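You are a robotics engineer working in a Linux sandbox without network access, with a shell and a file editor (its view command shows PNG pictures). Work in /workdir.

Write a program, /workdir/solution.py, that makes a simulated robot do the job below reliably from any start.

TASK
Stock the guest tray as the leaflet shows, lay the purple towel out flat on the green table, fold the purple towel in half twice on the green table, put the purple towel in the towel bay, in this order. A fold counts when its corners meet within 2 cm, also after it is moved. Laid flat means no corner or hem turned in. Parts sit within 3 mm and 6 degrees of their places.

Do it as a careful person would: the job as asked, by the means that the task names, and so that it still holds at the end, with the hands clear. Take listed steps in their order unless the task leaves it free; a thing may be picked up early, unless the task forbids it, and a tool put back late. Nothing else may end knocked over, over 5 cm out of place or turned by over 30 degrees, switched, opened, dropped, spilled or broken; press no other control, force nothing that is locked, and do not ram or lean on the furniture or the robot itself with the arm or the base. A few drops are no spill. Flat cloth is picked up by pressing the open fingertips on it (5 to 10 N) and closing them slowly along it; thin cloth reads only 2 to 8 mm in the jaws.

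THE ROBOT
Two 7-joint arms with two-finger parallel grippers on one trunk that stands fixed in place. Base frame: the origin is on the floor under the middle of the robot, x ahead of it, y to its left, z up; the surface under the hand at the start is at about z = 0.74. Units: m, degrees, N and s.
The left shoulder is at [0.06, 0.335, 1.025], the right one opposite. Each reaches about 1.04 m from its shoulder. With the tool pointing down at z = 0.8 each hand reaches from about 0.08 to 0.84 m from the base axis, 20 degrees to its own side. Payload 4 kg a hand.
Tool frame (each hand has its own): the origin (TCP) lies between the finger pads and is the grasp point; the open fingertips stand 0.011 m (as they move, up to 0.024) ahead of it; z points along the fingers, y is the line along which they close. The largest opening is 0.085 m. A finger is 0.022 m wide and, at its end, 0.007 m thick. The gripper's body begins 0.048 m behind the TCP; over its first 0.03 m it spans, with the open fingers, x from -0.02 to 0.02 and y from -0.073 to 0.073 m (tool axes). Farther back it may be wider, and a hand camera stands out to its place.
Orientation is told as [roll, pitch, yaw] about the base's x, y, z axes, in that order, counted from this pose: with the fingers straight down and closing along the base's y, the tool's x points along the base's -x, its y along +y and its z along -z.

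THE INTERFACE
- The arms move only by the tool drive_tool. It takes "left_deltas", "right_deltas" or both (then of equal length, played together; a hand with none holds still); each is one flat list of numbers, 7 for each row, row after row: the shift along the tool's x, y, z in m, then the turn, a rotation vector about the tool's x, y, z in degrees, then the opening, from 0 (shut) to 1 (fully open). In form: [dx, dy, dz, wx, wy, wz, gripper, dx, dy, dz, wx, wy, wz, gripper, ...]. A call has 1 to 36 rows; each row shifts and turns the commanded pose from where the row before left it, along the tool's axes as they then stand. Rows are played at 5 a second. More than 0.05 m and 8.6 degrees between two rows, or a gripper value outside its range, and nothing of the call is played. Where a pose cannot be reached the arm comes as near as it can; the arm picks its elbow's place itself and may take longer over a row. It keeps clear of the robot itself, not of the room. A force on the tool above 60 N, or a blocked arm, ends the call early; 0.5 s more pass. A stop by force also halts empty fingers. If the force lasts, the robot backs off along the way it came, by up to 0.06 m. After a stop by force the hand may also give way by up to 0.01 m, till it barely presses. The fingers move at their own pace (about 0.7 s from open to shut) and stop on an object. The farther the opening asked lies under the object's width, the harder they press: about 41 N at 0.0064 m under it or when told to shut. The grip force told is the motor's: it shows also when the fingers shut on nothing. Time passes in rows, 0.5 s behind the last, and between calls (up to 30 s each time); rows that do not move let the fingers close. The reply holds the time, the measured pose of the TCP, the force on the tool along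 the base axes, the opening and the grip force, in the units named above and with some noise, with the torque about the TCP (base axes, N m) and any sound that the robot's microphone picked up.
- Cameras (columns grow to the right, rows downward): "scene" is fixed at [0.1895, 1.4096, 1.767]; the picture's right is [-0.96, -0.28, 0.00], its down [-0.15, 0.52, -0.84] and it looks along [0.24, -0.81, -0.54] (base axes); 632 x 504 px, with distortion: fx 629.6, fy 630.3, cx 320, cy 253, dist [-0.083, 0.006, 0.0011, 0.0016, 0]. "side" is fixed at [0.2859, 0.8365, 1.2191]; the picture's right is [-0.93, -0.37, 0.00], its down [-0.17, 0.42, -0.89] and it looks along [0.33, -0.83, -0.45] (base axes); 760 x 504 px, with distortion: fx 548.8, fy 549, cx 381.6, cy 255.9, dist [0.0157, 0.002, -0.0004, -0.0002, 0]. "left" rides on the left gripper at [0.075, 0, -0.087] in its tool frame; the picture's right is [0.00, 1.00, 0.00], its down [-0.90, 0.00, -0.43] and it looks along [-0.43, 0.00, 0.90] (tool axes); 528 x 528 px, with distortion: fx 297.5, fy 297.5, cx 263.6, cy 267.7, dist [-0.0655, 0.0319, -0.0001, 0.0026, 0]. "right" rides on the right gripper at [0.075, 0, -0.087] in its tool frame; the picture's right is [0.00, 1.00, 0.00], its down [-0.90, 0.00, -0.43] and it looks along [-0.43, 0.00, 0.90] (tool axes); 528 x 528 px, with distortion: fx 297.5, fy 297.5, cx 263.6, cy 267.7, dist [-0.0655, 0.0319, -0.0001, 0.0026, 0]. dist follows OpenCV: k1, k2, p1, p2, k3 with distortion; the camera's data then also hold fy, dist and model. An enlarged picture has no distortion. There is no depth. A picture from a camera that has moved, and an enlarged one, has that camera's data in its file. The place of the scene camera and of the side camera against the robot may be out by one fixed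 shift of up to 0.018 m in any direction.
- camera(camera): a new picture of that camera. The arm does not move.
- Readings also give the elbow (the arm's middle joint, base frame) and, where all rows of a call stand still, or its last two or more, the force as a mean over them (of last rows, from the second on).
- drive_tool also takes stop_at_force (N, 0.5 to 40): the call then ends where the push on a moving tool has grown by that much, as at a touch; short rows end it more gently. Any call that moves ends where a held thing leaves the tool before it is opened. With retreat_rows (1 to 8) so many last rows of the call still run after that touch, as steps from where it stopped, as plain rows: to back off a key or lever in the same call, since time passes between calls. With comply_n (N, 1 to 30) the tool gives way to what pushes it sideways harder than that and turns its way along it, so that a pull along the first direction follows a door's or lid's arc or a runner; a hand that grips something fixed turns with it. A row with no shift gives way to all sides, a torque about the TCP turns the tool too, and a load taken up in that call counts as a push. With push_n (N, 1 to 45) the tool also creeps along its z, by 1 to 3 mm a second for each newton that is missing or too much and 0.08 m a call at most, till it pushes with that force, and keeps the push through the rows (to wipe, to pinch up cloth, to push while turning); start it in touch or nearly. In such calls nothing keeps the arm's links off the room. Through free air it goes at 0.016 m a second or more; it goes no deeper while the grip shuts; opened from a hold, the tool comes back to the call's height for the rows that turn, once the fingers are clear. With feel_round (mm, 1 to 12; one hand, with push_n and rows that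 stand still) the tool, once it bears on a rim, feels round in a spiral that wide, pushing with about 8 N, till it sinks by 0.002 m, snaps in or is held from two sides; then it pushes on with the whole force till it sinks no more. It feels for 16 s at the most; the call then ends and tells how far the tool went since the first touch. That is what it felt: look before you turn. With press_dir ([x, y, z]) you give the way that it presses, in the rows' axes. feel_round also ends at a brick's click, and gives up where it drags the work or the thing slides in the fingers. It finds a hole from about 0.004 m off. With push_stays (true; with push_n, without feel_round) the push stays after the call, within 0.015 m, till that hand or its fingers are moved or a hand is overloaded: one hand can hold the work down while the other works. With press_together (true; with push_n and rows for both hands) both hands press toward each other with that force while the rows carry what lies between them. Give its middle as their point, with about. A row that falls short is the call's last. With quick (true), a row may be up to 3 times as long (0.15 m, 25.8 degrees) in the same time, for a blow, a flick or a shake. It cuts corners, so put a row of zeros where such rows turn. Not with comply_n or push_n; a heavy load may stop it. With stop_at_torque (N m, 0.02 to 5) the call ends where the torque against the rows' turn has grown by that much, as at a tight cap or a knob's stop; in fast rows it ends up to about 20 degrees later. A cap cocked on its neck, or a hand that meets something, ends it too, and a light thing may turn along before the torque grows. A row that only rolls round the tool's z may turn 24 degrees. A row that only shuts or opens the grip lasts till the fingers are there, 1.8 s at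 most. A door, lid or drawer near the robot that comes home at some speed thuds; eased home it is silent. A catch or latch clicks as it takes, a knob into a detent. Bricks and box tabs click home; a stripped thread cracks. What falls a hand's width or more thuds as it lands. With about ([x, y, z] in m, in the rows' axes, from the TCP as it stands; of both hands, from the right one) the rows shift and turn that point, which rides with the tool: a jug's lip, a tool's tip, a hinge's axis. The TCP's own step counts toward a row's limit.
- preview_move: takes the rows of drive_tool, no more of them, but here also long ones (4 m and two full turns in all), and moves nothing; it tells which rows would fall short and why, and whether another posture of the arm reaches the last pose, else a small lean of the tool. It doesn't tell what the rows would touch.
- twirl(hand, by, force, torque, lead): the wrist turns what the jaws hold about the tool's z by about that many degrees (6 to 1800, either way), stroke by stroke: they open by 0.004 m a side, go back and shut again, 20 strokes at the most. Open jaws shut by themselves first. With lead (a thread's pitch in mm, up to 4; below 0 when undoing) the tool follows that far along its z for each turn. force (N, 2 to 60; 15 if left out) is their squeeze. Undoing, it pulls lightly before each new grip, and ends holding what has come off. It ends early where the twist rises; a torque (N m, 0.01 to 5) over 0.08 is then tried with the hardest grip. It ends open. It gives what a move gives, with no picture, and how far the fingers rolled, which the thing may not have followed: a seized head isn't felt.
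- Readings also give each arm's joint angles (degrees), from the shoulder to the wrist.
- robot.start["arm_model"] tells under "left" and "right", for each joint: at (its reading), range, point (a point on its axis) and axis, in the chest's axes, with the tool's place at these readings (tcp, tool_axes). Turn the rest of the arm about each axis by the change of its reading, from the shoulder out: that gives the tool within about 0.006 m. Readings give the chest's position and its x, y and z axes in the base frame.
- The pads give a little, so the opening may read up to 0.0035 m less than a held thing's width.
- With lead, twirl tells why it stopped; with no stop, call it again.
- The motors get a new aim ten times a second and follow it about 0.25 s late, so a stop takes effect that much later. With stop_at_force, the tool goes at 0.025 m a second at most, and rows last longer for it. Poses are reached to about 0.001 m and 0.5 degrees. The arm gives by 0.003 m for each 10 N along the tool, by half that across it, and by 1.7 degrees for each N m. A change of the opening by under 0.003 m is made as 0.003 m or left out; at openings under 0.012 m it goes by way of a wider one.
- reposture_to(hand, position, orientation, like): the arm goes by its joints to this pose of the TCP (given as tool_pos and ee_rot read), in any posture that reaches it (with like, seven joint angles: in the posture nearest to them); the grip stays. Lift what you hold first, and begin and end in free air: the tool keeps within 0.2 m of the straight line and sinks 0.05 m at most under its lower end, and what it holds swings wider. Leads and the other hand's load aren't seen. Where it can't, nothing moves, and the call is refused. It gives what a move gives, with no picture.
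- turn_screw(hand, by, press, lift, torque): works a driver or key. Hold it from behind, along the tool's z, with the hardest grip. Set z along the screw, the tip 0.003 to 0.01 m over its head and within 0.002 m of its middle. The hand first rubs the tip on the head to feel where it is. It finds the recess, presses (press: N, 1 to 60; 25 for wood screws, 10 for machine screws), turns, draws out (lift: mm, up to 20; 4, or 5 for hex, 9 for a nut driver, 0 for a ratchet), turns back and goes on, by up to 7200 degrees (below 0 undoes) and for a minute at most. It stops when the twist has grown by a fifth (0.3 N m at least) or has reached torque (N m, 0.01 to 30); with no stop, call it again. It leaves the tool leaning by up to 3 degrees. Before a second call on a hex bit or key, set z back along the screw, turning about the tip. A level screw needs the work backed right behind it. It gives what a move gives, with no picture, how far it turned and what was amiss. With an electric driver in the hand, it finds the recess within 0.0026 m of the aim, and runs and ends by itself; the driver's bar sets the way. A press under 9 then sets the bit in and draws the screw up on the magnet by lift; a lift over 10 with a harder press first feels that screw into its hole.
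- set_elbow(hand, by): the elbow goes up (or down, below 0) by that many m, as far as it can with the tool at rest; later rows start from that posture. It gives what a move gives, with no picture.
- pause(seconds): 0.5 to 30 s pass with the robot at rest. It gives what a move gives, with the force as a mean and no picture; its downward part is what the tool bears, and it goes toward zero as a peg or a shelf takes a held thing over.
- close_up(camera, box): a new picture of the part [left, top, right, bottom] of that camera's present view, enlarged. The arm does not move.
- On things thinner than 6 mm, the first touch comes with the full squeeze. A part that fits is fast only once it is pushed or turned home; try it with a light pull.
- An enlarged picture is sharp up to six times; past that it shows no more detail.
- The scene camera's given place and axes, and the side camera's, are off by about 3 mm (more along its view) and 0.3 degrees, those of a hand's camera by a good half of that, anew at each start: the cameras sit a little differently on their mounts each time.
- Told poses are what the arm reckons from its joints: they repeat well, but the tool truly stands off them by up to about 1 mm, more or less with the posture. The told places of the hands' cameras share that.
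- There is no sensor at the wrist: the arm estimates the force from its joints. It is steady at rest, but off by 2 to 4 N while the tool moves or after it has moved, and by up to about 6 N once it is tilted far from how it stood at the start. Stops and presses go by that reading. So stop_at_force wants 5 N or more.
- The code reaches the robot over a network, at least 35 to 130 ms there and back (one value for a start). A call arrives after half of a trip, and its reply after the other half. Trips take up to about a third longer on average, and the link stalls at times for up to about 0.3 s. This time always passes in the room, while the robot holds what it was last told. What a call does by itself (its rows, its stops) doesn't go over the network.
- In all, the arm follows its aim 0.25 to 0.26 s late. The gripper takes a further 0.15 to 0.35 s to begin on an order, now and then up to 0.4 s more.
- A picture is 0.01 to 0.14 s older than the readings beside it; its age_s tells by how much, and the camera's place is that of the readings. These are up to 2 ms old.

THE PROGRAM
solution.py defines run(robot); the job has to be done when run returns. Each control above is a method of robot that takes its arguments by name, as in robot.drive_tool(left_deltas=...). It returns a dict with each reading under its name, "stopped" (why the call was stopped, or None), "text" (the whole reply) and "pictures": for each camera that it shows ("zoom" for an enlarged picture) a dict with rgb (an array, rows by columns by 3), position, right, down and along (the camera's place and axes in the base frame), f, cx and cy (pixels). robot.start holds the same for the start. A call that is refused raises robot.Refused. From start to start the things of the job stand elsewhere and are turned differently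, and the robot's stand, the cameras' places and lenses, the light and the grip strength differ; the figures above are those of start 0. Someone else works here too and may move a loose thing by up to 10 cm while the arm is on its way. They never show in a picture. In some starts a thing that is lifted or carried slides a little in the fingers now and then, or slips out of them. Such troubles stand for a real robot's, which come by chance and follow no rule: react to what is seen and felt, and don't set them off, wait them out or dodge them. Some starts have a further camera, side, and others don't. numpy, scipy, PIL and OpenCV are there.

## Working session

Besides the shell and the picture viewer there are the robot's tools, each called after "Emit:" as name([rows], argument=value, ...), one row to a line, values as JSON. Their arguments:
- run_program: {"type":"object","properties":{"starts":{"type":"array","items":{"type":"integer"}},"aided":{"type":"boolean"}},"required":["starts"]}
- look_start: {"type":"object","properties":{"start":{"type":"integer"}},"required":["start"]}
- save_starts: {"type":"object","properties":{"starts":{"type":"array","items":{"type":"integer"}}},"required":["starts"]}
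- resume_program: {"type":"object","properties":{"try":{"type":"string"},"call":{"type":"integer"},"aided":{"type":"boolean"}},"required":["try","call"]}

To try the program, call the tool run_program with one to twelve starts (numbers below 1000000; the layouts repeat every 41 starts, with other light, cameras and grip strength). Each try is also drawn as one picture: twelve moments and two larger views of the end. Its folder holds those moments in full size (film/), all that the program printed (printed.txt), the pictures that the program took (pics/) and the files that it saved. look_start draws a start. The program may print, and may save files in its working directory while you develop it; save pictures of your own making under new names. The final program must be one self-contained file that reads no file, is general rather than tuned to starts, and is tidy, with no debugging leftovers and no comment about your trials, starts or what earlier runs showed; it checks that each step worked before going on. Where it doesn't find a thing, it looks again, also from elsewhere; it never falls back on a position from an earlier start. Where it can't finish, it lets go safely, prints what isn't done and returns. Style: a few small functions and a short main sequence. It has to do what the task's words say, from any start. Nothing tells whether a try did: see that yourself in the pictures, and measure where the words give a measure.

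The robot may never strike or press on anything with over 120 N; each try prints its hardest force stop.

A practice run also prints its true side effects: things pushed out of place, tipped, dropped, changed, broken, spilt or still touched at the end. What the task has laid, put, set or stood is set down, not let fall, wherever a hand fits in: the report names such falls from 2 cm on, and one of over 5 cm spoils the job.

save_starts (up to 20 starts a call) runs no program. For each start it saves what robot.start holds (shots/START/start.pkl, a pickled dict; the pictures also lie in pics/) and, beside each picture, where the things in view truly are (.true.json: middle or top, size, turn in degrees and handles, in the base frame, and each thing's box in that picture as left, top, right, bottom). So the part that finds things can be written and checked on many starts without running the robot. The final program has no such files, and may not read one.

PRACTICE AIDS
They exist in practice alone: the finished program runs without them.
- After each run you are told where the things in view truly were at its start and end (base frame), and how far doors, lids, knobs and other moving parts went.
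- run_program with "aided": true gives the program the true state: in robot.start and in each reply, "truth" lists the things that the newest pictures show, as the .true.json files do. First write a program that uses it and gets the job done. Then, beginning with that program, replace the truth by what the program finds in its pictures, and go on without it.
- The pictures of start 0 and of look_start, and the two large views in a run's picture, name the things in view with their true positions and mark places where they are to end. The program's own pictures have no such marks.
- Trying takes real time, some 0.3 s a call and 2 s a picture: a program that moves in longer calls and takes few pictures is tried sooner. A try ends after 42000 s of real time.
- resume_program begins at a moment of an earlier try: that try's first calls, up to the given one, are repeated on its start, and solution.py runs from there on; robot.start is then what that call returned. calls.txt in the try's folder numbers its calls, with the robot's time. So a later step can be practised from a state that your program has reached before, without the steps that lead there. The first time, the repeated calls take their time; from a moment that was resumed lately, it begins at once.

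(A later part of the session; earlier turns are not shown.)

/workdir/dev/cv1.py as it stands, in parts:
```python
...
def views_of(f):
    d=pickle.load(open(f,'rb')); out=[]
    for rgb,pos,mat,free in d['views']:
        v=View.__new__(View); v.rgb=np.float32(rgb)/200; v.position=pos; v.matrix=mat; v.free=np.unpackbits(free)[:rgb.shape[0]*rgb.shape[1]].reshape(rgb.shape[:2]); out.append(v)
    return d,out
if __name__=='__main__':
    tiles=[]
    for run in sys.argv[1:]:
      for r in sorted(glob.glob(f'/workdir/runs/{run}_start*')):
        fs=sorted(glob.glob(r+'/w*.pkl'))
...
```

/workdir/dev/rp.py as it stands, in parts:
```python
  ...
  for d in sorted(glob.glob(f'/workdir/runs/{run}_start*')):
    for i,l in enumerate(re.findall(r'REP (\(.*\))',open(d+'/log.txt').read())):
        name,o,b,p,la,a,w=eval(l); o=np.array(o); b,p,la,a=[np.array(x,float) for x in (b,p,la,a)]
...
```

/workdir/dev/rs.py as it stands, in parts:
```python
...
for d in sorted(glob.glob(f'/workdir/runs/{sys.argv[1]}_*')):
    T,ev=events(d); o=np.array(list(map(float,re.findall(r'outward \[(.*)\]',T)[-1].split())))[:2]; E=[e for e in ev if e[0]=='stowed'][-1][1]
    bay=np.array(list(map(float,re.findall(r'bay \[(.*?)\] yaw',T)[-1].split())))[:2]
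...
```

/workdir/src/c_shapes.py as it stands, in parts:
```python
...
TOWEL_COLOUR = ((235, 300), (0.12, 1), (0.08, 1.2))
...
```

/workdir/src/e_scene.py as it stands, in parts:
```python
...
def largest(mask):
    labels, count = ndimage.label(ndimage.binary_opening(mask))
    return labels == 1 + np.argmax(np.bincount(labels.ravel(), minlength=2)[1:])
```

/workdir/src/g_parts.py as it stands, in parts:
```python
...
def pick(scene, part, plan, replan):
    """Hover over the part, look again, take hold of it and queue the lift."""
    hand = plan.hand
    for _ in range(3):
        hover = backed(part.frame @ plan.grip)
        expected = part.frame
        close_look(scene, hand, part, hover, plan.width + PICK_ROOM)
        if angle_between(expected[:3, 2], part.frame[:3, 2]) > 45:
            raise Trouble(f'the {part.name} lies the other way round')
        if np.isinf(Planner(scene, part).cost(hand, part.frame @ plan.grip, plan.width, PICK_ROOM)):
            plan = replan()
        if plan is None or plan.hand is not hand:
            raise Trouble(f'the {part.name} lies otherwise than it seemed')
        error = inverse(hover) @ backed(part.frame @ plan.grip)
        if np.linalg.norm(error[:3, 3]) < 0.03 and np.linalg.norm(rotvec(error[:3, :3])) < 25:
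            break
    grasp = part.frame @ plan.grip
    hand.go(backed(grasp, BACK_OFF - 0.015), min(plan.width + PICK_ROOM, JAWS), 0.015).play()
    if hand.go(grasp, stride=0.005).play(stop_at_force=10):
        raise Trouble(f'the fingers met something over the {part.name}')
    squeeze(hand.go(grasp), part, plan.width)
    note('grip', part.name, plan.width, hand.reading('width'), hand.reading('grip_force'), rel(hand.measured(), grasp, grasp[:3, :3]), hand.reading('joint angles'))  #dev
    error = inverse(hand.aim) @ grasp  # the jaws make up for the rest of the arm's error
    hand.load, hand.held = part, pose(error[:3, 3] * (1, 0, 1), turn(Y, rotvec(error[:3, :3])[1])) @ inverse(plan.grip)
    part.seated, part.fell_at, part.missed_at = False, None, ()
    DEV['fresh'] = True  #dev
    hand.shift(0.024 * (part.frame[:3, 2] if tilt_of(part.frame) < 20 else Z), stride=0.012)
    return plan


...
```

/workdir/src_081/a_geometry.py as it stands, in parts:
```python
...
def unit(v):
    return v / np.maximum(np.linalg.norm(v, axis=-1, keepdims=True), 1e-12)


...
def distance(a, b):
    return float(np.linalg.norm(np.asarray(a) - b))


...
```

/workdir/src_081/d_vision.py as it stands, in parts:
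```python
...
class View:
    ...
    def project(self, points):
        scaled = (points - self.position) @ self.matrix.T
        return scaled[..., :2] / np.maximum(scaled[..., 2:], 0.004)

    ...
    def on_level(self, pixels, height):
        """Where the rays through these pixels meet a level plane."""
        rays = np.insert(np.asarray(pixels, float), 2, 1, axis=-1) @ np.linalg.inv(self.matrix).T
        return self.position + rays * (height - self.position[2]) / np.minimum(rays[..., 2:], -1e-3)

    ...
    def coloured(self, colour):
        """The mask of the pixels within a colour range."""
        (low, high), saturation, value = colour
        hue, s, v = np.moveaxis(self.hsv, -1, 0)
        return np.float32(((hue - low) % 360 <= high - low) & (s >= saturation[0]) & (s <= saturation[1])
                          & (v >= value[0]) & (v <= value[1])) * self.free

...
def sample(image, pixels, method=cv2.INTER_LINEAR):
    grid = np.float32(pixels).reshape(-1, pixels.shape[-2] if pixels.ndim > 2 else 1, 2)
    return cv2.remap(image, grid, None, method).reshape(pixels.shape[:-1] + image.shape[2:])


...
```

View /workdir/view/ex.png

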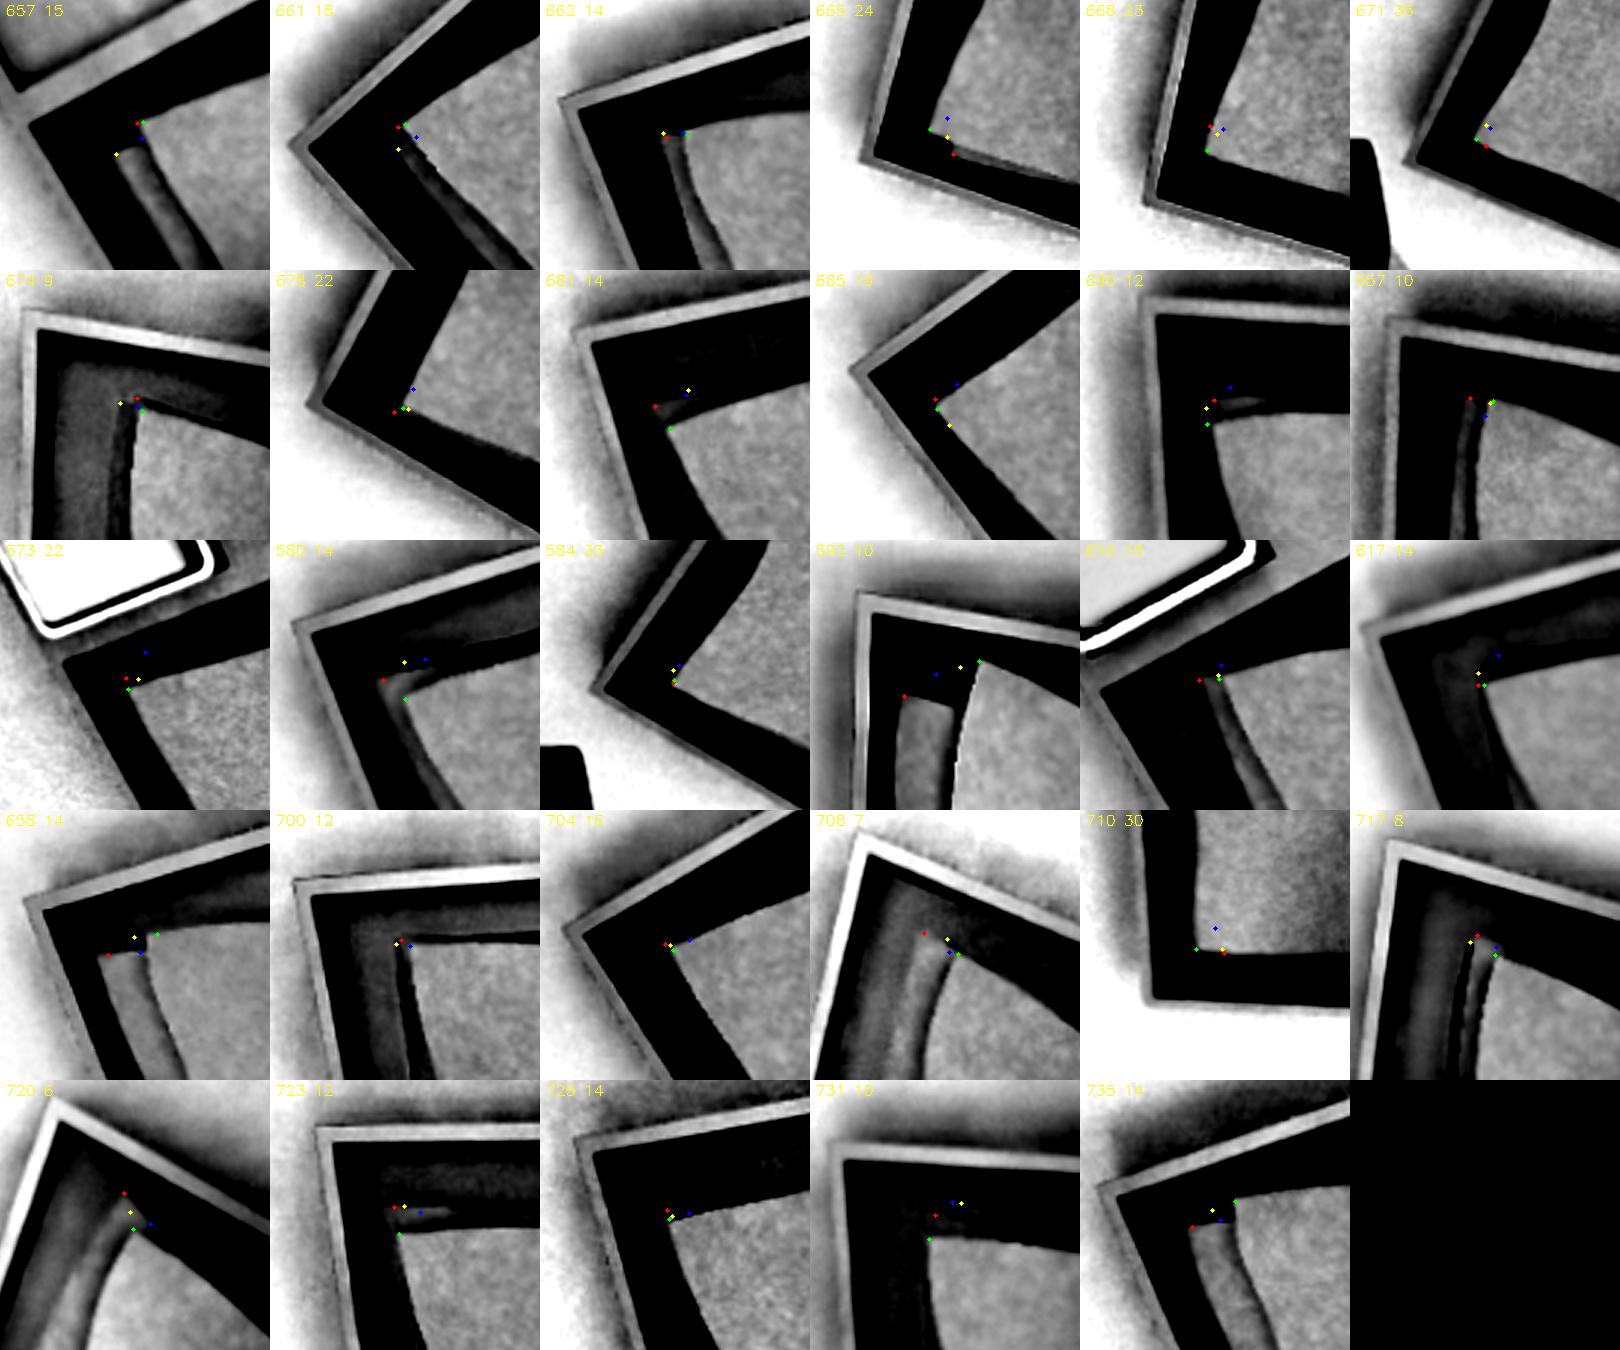

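```bash
cd /workdir && cat > dev/cv2_.py <<'E'
from cv1 import *
import re
def layer_corners(view, corner, outward, k=0.9, dbg=None):
    steps, axes = np.arange(-0.06, 0.025, 0.001), np.array([outward, np.cross(outward, Z)])
    points = corner + steps[:, None, None] * axes[0] + steps[:, None] * axes[1]
    pixels = view.project(points)
    purple = largest(sample(view.coloured(TOWEL_COLOUR), pixels) > 0.5)
    shade = ndimage.gaussian_filter(sample(view.rgb[..., 1].copy(), pixels), 0.7)
    top = largest(purple & (shade > k * ndimage.maximum_filter(shade, 7)))
    def foremost(mask, weights): return points[mask][(points[mask] @ axes.T @ weights).argmax()]
    t = foremost(top, (1, 1)); l = max((foremost(purple, w) for w in ((2, 1), (1, 2))), key=lambda p: distance(p, t))
    if dbg is not None: dbg.append((shade, purple, top, points))
    return t, l
def cases(runs):
    for run in runs:
      for r in sorted(glob.glob(f'/workdir/runs/{run}_start*')):
        fs=sorted(glob.glob(r+'/w*.pkl'))
        if not fs: continue
        d,V=views_of(fs[-1]); T=open(r+'/log.txt').read()
        if len(V)!=1 or not d['true']: continue
        o=unit(np.array(list(map(float,re.findall(r'outward \[(.*)\]',T)[-1].split()))))
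        yield r.split('/')[-1].replace('start',''),V[0],np.array(d['true']),o
if __name__=='__main__':
    tiles=[]; k=float(sys.argv[1])
    for name,v,q,o in cases(sys.argv[2:]):
        axes=np.array([o,np.cross(o,Z)]); h=0.765; qq=v.on_level(v.project(q),h); c=qq[0]+((qq-qq[0])@axes.T).max(0)@axes
        dbg=[]; t,l=layer_corners(v,c,o,k,dbg); shade,purple,top,points=dbg[0]
        rel=(qq-qq[1])@axes.T*1000; seen=rel[(rel.max(1)>0)|(np.arange(4)==1)]; true=seen[np.linalg.norm(seen,axis=1).argmax()]
        print(name,'top err',np.int32(np.round((t-qq[1])@axes.T*1000)),'measured',np.int32(np.round((l-t)@axes.T*1000)),'%d'%(distance(l,t)*1000),'true',np.int32(np.round(true)),'%d'%np.linalg.norm(true),'<<<'*bool(abs(distance(l,t)*1000-np.linalg.norm(true))>4))
        im=np.uint8(np.clip((shade/np.median(shade[top])-1)*1.2+0.7,0,1)*255); im=np.dstack([im*purple,im,im*~top]).astype(np.uint8); im=cv2.resize(im,None,fx=2,fy=2)
        for p in (t,l): cv2.circle(im,tuple(np.int32(((p-points[0,0])@axes.T)[::-1]*2000+1)),3,(255,255,255),1)
        cv2.putText(im,name,(5,15),0,0.4,(0,0,0),1); tiles.append(im)
    while len(tiles)%9: tiles.append(tiles[0]*0)
    cv2.imwrite('/workdir/view/ex.png',np.vstack([np.hstack(tiles[i:i+9]) for i in range(0,len(tiles),9)]))
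E
python3 dev/cv2_.py 0.88 076 077 080 081 083 084
```

```text
076_533 top err [ 1 -2] measured [-1  1] 1 true [ 2 -7] 7 <<<
076_536 top err [2 8] measured [ 2 -2] 2 true [2 8] 8 <<<
076_539 top err [1 0] measured [2 5] 5 true [0 7] 6 
076_543 top err [ 2 -2] measured [ 1 -1] 1 true [-17   6] 18 <<<
076_551 top err [-1  0] measured [2 7] 7 true [-6  7] 8 
076_553 top err [-1  1] measured [ 3 -3] 4 true [ 13 -20] 24 <<<
076_556 top err [0 1] measured [ 6 -7] 9 true [  5 -10] 11 
076_557 top err [-2  1] measured [11 -1] 11 true [ 9 -4] 9 
076_563 top err [1 0] measured [-14  10] 17 true [-12   9] 14 
076_565 top err [0 0] measured [ 4 -2] 4 true [ 2 -4] 4 
076_568 top err [12  8] measured [-13  10] 16 true [-3 18] 17 
076_573 top err [-1  0] measured [ 2 -1] 2 true [-12   4] 12 <<<
077_574 top err [1 0] measured [ 9 -3] 9 true [10 -2] 10 
077_577 top err [-1  1] measured [2 4] 4 true [ 4 -4] 5 
077_580 top err [6 3] measured [-2  2] 2 true [-6  4] 7 <<<
077_584 top err [-1  1] measured [-2  7] 7 true [-14   9] 16 <<<
077_592 top err [ 0 -2] measured [ 1 13] 13 true [ 2 10] 10 
077_594 top err [-3  1] measured [19  3] 19 true [16  5] 17 
077_597 top err [2 1] measured [-16  19] 24 true [-26  17] 31 <<<
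077_598 top err [2 1] measured [ 5 -5] 7 true [  1 -10] 10 
077_604 top err [ 0 -2] measured [2 5] 5 true [-6  1] 6 
077_606 top err [0 0] measured [0 6] 5 true [-9  3] 9 
077_609 top err [7 4] measured [-2  1] 2 true [-17   0] 16 <<<
077_614 top err [-1 -1] measured [-5  7] 8 true [-10   5] 10 
080_616 top err [-3  1] measured [ 6 -5] 7 true [ 4 -3] 5 
080_617 top err [ 0 -1] measured [3 6] 6 true [5 5] 6 
080_619 top err [ 0 -2] measured [10  1] 10 true [11  1] 10 
080_620 top err [-1  1] measured [ 7 -6] 9 true [ 5 -4] 6 
080_623 top err [-2 -1] measured [11 -6] 12 true [10 -4] 11 
080_627 top err [ 8 -4] measured [-2  1] 2 true [  6 -10] 12 <<<
080_629 top err [ 2 -3] measured [ 7 -5] 8 true [  5 -11] 11 
080_634 top err [0 3] measured [ 7 -2] 7 true [5 1] 4 
080_636 top err [1 1] measured [16 -8] 17 true [15 -6] 15 
080_638 top err [0 1] measured [1 9] 9 true [0 9] 8 
080_642 top err [0 0] measured [ 5 -1] 5 true [ 4 -2] 4 
080_650 top err [ 0 -2] measured [17 -5] 17 true [15 -4] 16 
081_657 top err [1 0] measured [15 -6] 16 true [15 -4] 15 
081_661 top err [0 0] measured [10 -7] 12 true [ 9 -4] 9 
081_662 top err [0 1] measured [10  1] 10 true [8 3] 8 
081_665 top err [-1  0] measured [ 10 -14] 17 true [  8 -11] 13 
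081_668 top err [0 0] measured [ 2 -2] 2 true [-11   0] 10 <<<
081_671 top err [-1  0] measured [ 3 -2] 3 true [ 2 -6] 6 
081_674 top err [-1  0] measured [9 0] 9 true [7 2] 7 
081_678 top err [-1 -1] measured [4 1] 4 true [4 2] 4 
081_681 top err [0 0] measured [3 9] 9 true [-11  11] 14 <<<
081_685 top err [-2  1] measured [-1  3] 3 true [-12   3] 12 <<<
081_690 top err [-2 -1] measured [-7 12] 13 true [-9 12] 14 
083_557 top err [1 1] measured [ 9 -2] 9 true [8 0] 7 
083_573 top err [-1  0] measured [-14  10] 17 true [-14  11] 17 
083_580 top err [0 1] measured [3 9] 9 true [-13  10] 16 <<<
083_584 top err [0 0] measured [ 3 -3] 4 true [-8  2] 8 <<<
083_592 top err [ 0 -1] measured [ 26 -13] 29 true [ 25 -13] 28 
083_616 top err [-2 -1] measured [9 1] 9 true [7 3] 7 
083_617 top err [-1 -1] measured [-1  5] 5 true [-9  7] 11 <<<
084_658 top err [ 4 -1] measured [20 -2] 20 true [19 -1] 19 
084_700 top err [0 0] measured [ 6 -1] 6 true [5 1] 5 
084_704 top err [1 0] measured [0 3] 3 true [2 3] 3 
084_708 top err [-1 -1] measured [14  2] 14 true [12  2] 12 
084_710 top err [-1 -2] measured [ 2 -2] 2 true [  2 -12] 12 <<<
084_717 top err [-1 -1] measured [11 -1] 11 true [9 2] 9 
084_720 top err [-2 -1] measured [9 7] 11 true [6 8] 10 
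084_723 top err [0 0] measured [0 9] 9 true [-9  7] 11 
084_725 top err [ 1 -3] measured [-3  5] 5 true [-7  0] 7 
084_731 top err [ 1 -1] measured [-11  12] 16 true [-12  11] 16 
084_735 top err [-1  0] measured [21 -4] 21 true [18 -3] 18 
```

View /workdir/view/ex.png

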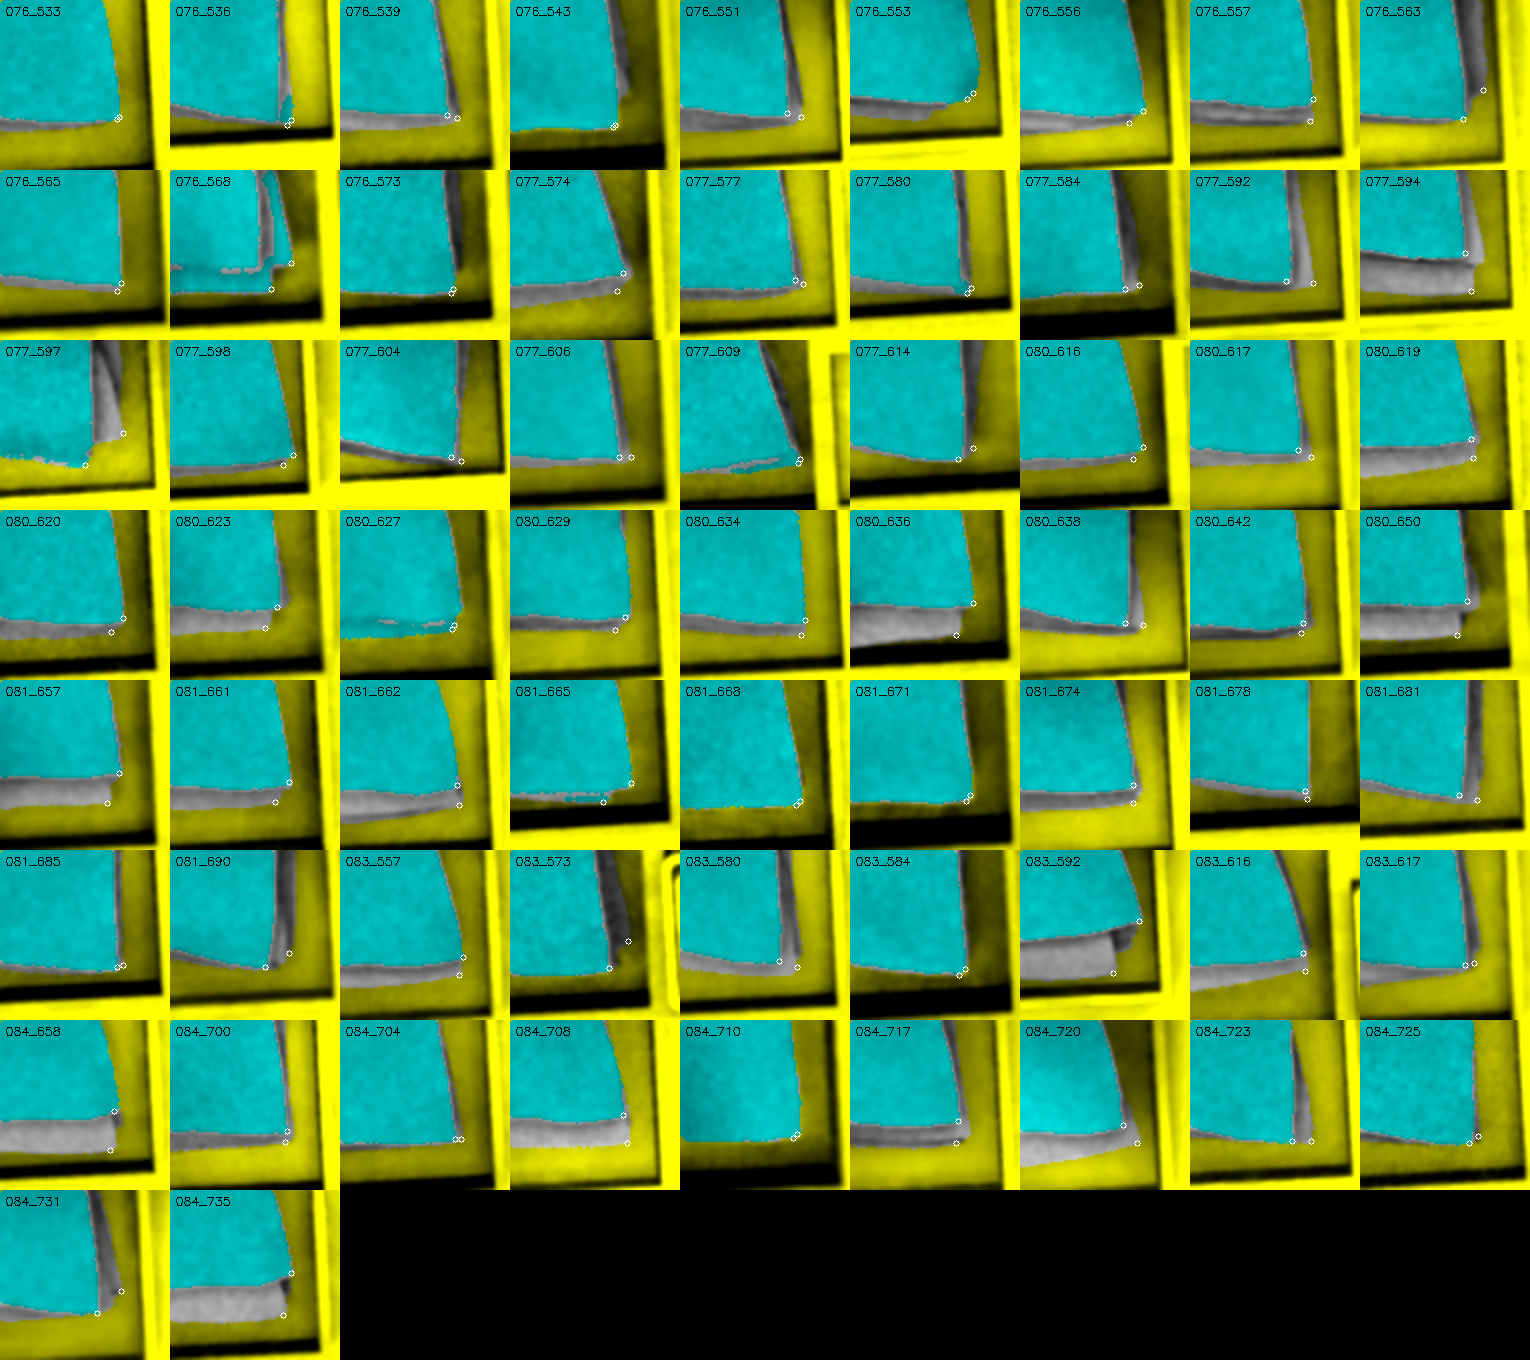

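```bash
cd /workdir && cat src/b_motion.py; grep -n "def hand_blocks" -A22 src/*.py; grep -n "def tip_ahead" -A5 src/*.py; grep -n "def tool_pose" -A5 src/*.py; for k in 0.9 0.92; do python3 dev/cv2_.py $k 076 077 080 081 083 084 | awk '{print}' | grep -E "568|627|536|609|665|658|735|553|597" ; done
```

```text
# ---------------------------------------------------------------- moving the arms

UPPER_ARM, FOREARM, WRIST_TO_TOOL = 0.421, 0.314, 0.3095


def tip_ahead(width):
    """How far the fingertips stand ahead of the tool point at this opening."""
    return 0.024 - 0.013 * (width / JAWS) ** 2


class Hand:
    """One arm: the pose that it was last sent to, and the rows that wait to be played."""

    def __init__(self, arms, name, side):
        self.arms, self.name, self.side = arms, name, side
        self.shoulder = np.array([0.06, 0.335 * side, 1.025])
        self.opening = min(self.reading('width'), JAWS)
        self.load = self.held = None  # the part in the jaws, and its pose in the tool's frame
        self.resume()

    @property
    def other(self):
        return self.arms.hands[self.side > 0]

    def reading(self, what):
        return self.arms.latest[f'{self.name}_{what}']

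    def measured(self):
        rotation = Rotation.from_euler('xyz', self.reading('ee_rot'), degrees=True).as_matrix()
        return pose(self.reading('tool_pos'), rotation @ DOWN)

    def holds(self):
        return self.reading('grip_force') > 5 and self.reading('width') > self.opening + 0.001

    def resume(self):
        """Carry on from where the arm really is."""
        self.rows, self.aim = [], self.measured()
        self.yaw = self.unwound(self.aim, self.reading('joint angles')[6])

    def wrist_and_elbow(self, tool):
        """Where they are from the shoulder at this pose, with the elbow up."""
        arm = tool[:3, 3] - WRIST_TO_TOOL * tool[:3, 2] - self.shoulder
        along = min((arm @ arm + UPPER_ARM ** 2 - FOREARM ** 2) / (2 * np.linalg.norm(arm)), UPPER_ARM)
        return arm, unit(arm) * along + unit(Z - unit(arm) * unit(arm)[2]) * np.sqrt(UPPER_ARM ** 2 - along ** 2)

    def posture(self, tool):
        """Bearing, span, wrist bend, forearm roll and wrist winding at this pose, with the elbow up."""
        arm, elbow = self.wrist_and_elbow(tool)
        hinge = np.cross(tool[:3, 2], arm - elbow) @ tool[:3, :3]
        winding = nearest_turn(self.side * (90 - heading(hinge)), 15)
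        roll = angle_between(tool[:3, :3] @ hinge, np.cross(arm, Z))
        return heading(arm), np.linalg.norm(arm), angle_between(arm - elbow, tool[:3, 2]), roll, winding

    def unwound(self, tool, winding=15):
        """The yaw of a pose, counted so that the wrist is wound about this much there."""
        bearing, *_, exact = self.posture(tool)
        return nearest_turn(yaw_and_lean(tool)[0], bearing + 180 - self.side * nearest_turn(exact, winding))

    def reaches(self, tool):
        _, span, bend, roll, winding = self.posture(tool)
        return 0.275 < span < 0.72 and 18 < bend < 110 and roll < 85 and -158 < winding < 178

    def path(self, start, yaw, goal, stride, rows=1):
        """Evenly spaced poses from start (at this unwound yaw) to goal, and the yaw at the end."""
        end = self.unwound(goal)
        if abs(nearest_turn(end, yaw) - yaw) < 5:
            end = nearest_turn(end, yaw)
        lean, last_lean = yaw_and_lean(start)[1], yaw_and_lean(goal)[1]
        turning = np.hypot(end - yaw, distance(lean, last_lean)) * 1.06
        count = int(max(rows, np.ceil(distance(start[:3, 3], goal[:3, 3]) / stride), np.ceil(turning / 8)))
        return [tool_pose(start[:3, 3] + (goal[:3, 3] - start[:3, 3]) * t, yaw + (end - yaw) * t,
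                          lean + (last_lean - lean) * t) for t in np.arange(1, count + 1) / count], end

    def step(self, goal, opening=None):
        """Queue one row."""
        change = inverse(self.aim) @ goal
        self.opening = self.opening if opening is None else float(np.clip(opening, 0, JAWS))
        self.rows.append([*change[:3, 3], *rotvec(change[:3, :3]), self.opening / JAWS])
        self.aim = goal

    def go(self, goal, opening=None, stride=0.045, rows=1):
        """Queue a straight move."""
        poses, self.yaw = self.path(self.aim, self.yaw, goal, stride, rows)
        for each in poses:
            self.step(each, opening)
        return self

    def shift(self, by, opening=None, stride=0.045):
        return self.go(moved(self.aim, by), opening, stride)

    def grip(self, opening):
        self.step(self.aim, opening)
        self.play()

    def reposture(self, tool):
        """Go to a pose by the joints, ending with the elbow up."""
        bearing, _, bend, _, winding = self.posture(tool)
        angles = Rotation.from_matrix(tool[:3, :3] @ DOWN).as_euler('xyz', degrees=True)
        self.arms.call('reposture_to', hand=self.name, position=tool[:3, 3].tolist(), orientation=angles.tolist(),
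                       like=[-float(bearing), 20, 0, 80, 0, float(bend), float(winding)])
        self.resume()

    def play(self, **options):
        return self.arms.play(**options)

    def arrive(self):
        """Run the queued rows, and raise the elbow again if it has sunk on the way."""
        self.play()
        sunk = self.shoulder[2] + self.wrist_and_elbow(self.aim)[1][2] - self.reading('elbow')[2]
        if sunk > 0.035:
            note('elbow', self.name, round(sunk, 3), self.reading('joint angles'))  #dev
            with suppress(Trouble):
                self.arms.call('set_elbow', hand=self.name, by=float(sunk))
            self.resume()
            note('   ->', self.reading('joint angles'))  #dev


class Arms:
    """Plays the queued rows of both hands together and keeps the newest readings."""

    def __init__(self, robot):
        self.robot, self.latest = robot, robot.start
        self.left, self.right = self.hands = Hand(self, 'left', 1), Hand(self, 'right', -1)

    def call(self, control, **arguments):
        try:
            reply = getattr(self.robot, control)(**arguments)
        except self.robot.Refused as refusal:
            for hand in self.hands:
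                hand.resume()
            raise Trouble(f'{control} was refused: {refusal}') from refusal
        self.latest = reply if 'left_tool_pos' in reply else self.latest
        return reply

    def play(self, **options):
        """Run the queued rows. With options the tool may feel its way; tells why it stopped."""
        inject(self, options)  #dev
        movers = [hand for hand in self.hands if hand.rows]
        stopped = None
        while not stopped and any(hand.rows for hand in movers):
            count = min(36, max(len(hand.rows) for hand in movers))
            deltas = {}
            for hand in movers:
                rows = (hand.rows + [[0] * 6 + [hand.opening / JAWS]] * count)[:count]
                deltas[f'{hand.name}_deltas'] = [float(value) for row in rows for value in row]
                hand.rows = hand.rows[count:]
            stopped = self.call('drive_tool', **deltas, **options)['stopped']
        for hand in movers:
            error = inverse(hand.aim) @ hand.measured()
            if not options and (np.linalg.norm(error[:3, 3]) > 0.012 or np.linalg.norm(rotvec(error[:3, :3])) > 5):
                stopped = stopped or f'the {hand.name} hand fell short'
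            hand.resume()
        if stopped and 'force on the tool changed' not in stopped and 'feel_round' not in options: note('stopped:', stopped, [l for l in self.latest['text'].split('\n') if 'reach' in l])  #dev
        if stopped and not options:
            raise Trouble(stopped)
        return stopped

src/c_shapes.py:100:def hand_blocks(width):
src/c_shapes.py-101-    """Boxes (low corner, high corner) in the tool frame that hold the gripper at this opening."""
src/c_shapes.py-102-    inner, tip = width * 500, tip_ahead(width) * 1000
src/c_shapes.py-103-    finger = [((-8, inner, tip - 8), (8, inner + 7, tip)),
src/c_shapes.py-104-              ((-11, inner, tip - 38), (11, inner + 7, tip - 3)),
src/c_shapes.py-105-              ((-8, inner, tip - 38), (8, inner + 13, tip - 8)),
src/c_shapes.py-106-              ((-18, max(inner - 1, 0), tip - 60), (18, inner + 31, tip - 38)),
src/c_shapes.py-107-              ((-20, 0, -100), (20, 64 + inner / 4.5, -48))]
src/c_shapes.py-108-    mirrored = [((a[0], -b[1], a[2]), (b[0], -a[1], b[2])) for a, b in finger]
src/c_shapes.py-109-    behind = [((-55, -38, -125), (38, 38, -80)), ((38, -24, -122), (102, 24, -82)),
src/c_shapes.py-110-              ((-47, -47, -300), (47, 47, -125)), ((47, -45, -170), (82, 45, -138))]
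src/c_shapes.py-111-    return np.array(finger + mirrored + behind) / 1000
src/c_shapes.py-112-
src/b_motion.py:7:def tip_ahead(width):
src/b_motion.py-8-    """How far the fingertips stand ahead of the tool point at this opening."""
src/b_motion.py-9-    return 0.024 - 0.013 * (width / JAWS) ** 2
src/b_motion.py-10-
src/b_motion.py-11-
src/b_motion.py-12-class Hand:
src/a_geometry.py:101:def tool_pose(position, yaw, lean=(0, 0, 0)):
src/a_geometry.py-102-    return pose(position, turn(lean) @ turn(Z, yaw) @ DOWN)
src/a_geometry.py-103-
src/a_geometry.py-104-
src/a_geometry.py-105-def yaw_and_lean(tool):
src/a_geometry.py-106-    lean = swing(-Z, tool[:3, 2])
076_536 top err [1 0] measured [1 8] 8 true [2 8] 8 
076_553 top err [-1  1] measured [ 3 -3] 4 true [ 13 -20] 24 <<<
076_568 top err [11  8] measured [-12  10] 15 true [-3 18] 17 
077_597 top err [2 0] measured [-16  20] 25 true [-26  17] 31 <<<
077_609 top err [7 4] measured [-2  1] 2 true [-17   0] 16 <<<
080_627 top err [ 8 -4] measured [-2  1] 2 true [  6 -10] 12 <<<
081_665 top err [-1  0] measured [ 10 -14] 17 true [  8 -11] 13 
084_658 top err [2 1] measured [22 -4] 22 true [19 -1] 19 
084_735 top err [-1  0] measured [21 -4] 21 true [18 -3] 18 
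076_536 top err [1 0] measured [1 8] 8 true [2 8] 8 
076_553 top err [-1  1] measured [ 3 -3] 4 true [ 13 -20] 24 <<<
076_568 top err [11  7] measured [-12  11] 16 true [-3 18] 17 
077_597 top err [-2  0] measured [-12  20] 23 true [-26  17] 31 <<<
077_609 top err [7 4] measured [-2  1] 2 true [-17   0] 16 <<<
080_627 top err [ 8 -4] measured [-2  1] 2 true [  6 -10] 12 <<<
081_665 top err [-1  0] measured [ 10 -14] 17 true [  8 -11] 13 
084_658 top err [2 1] measured [22 -4] 22 true [19 -1] 19 
084_735 top err [-1  0] measured [21 -4] 21 true [18 -3] 18 
```

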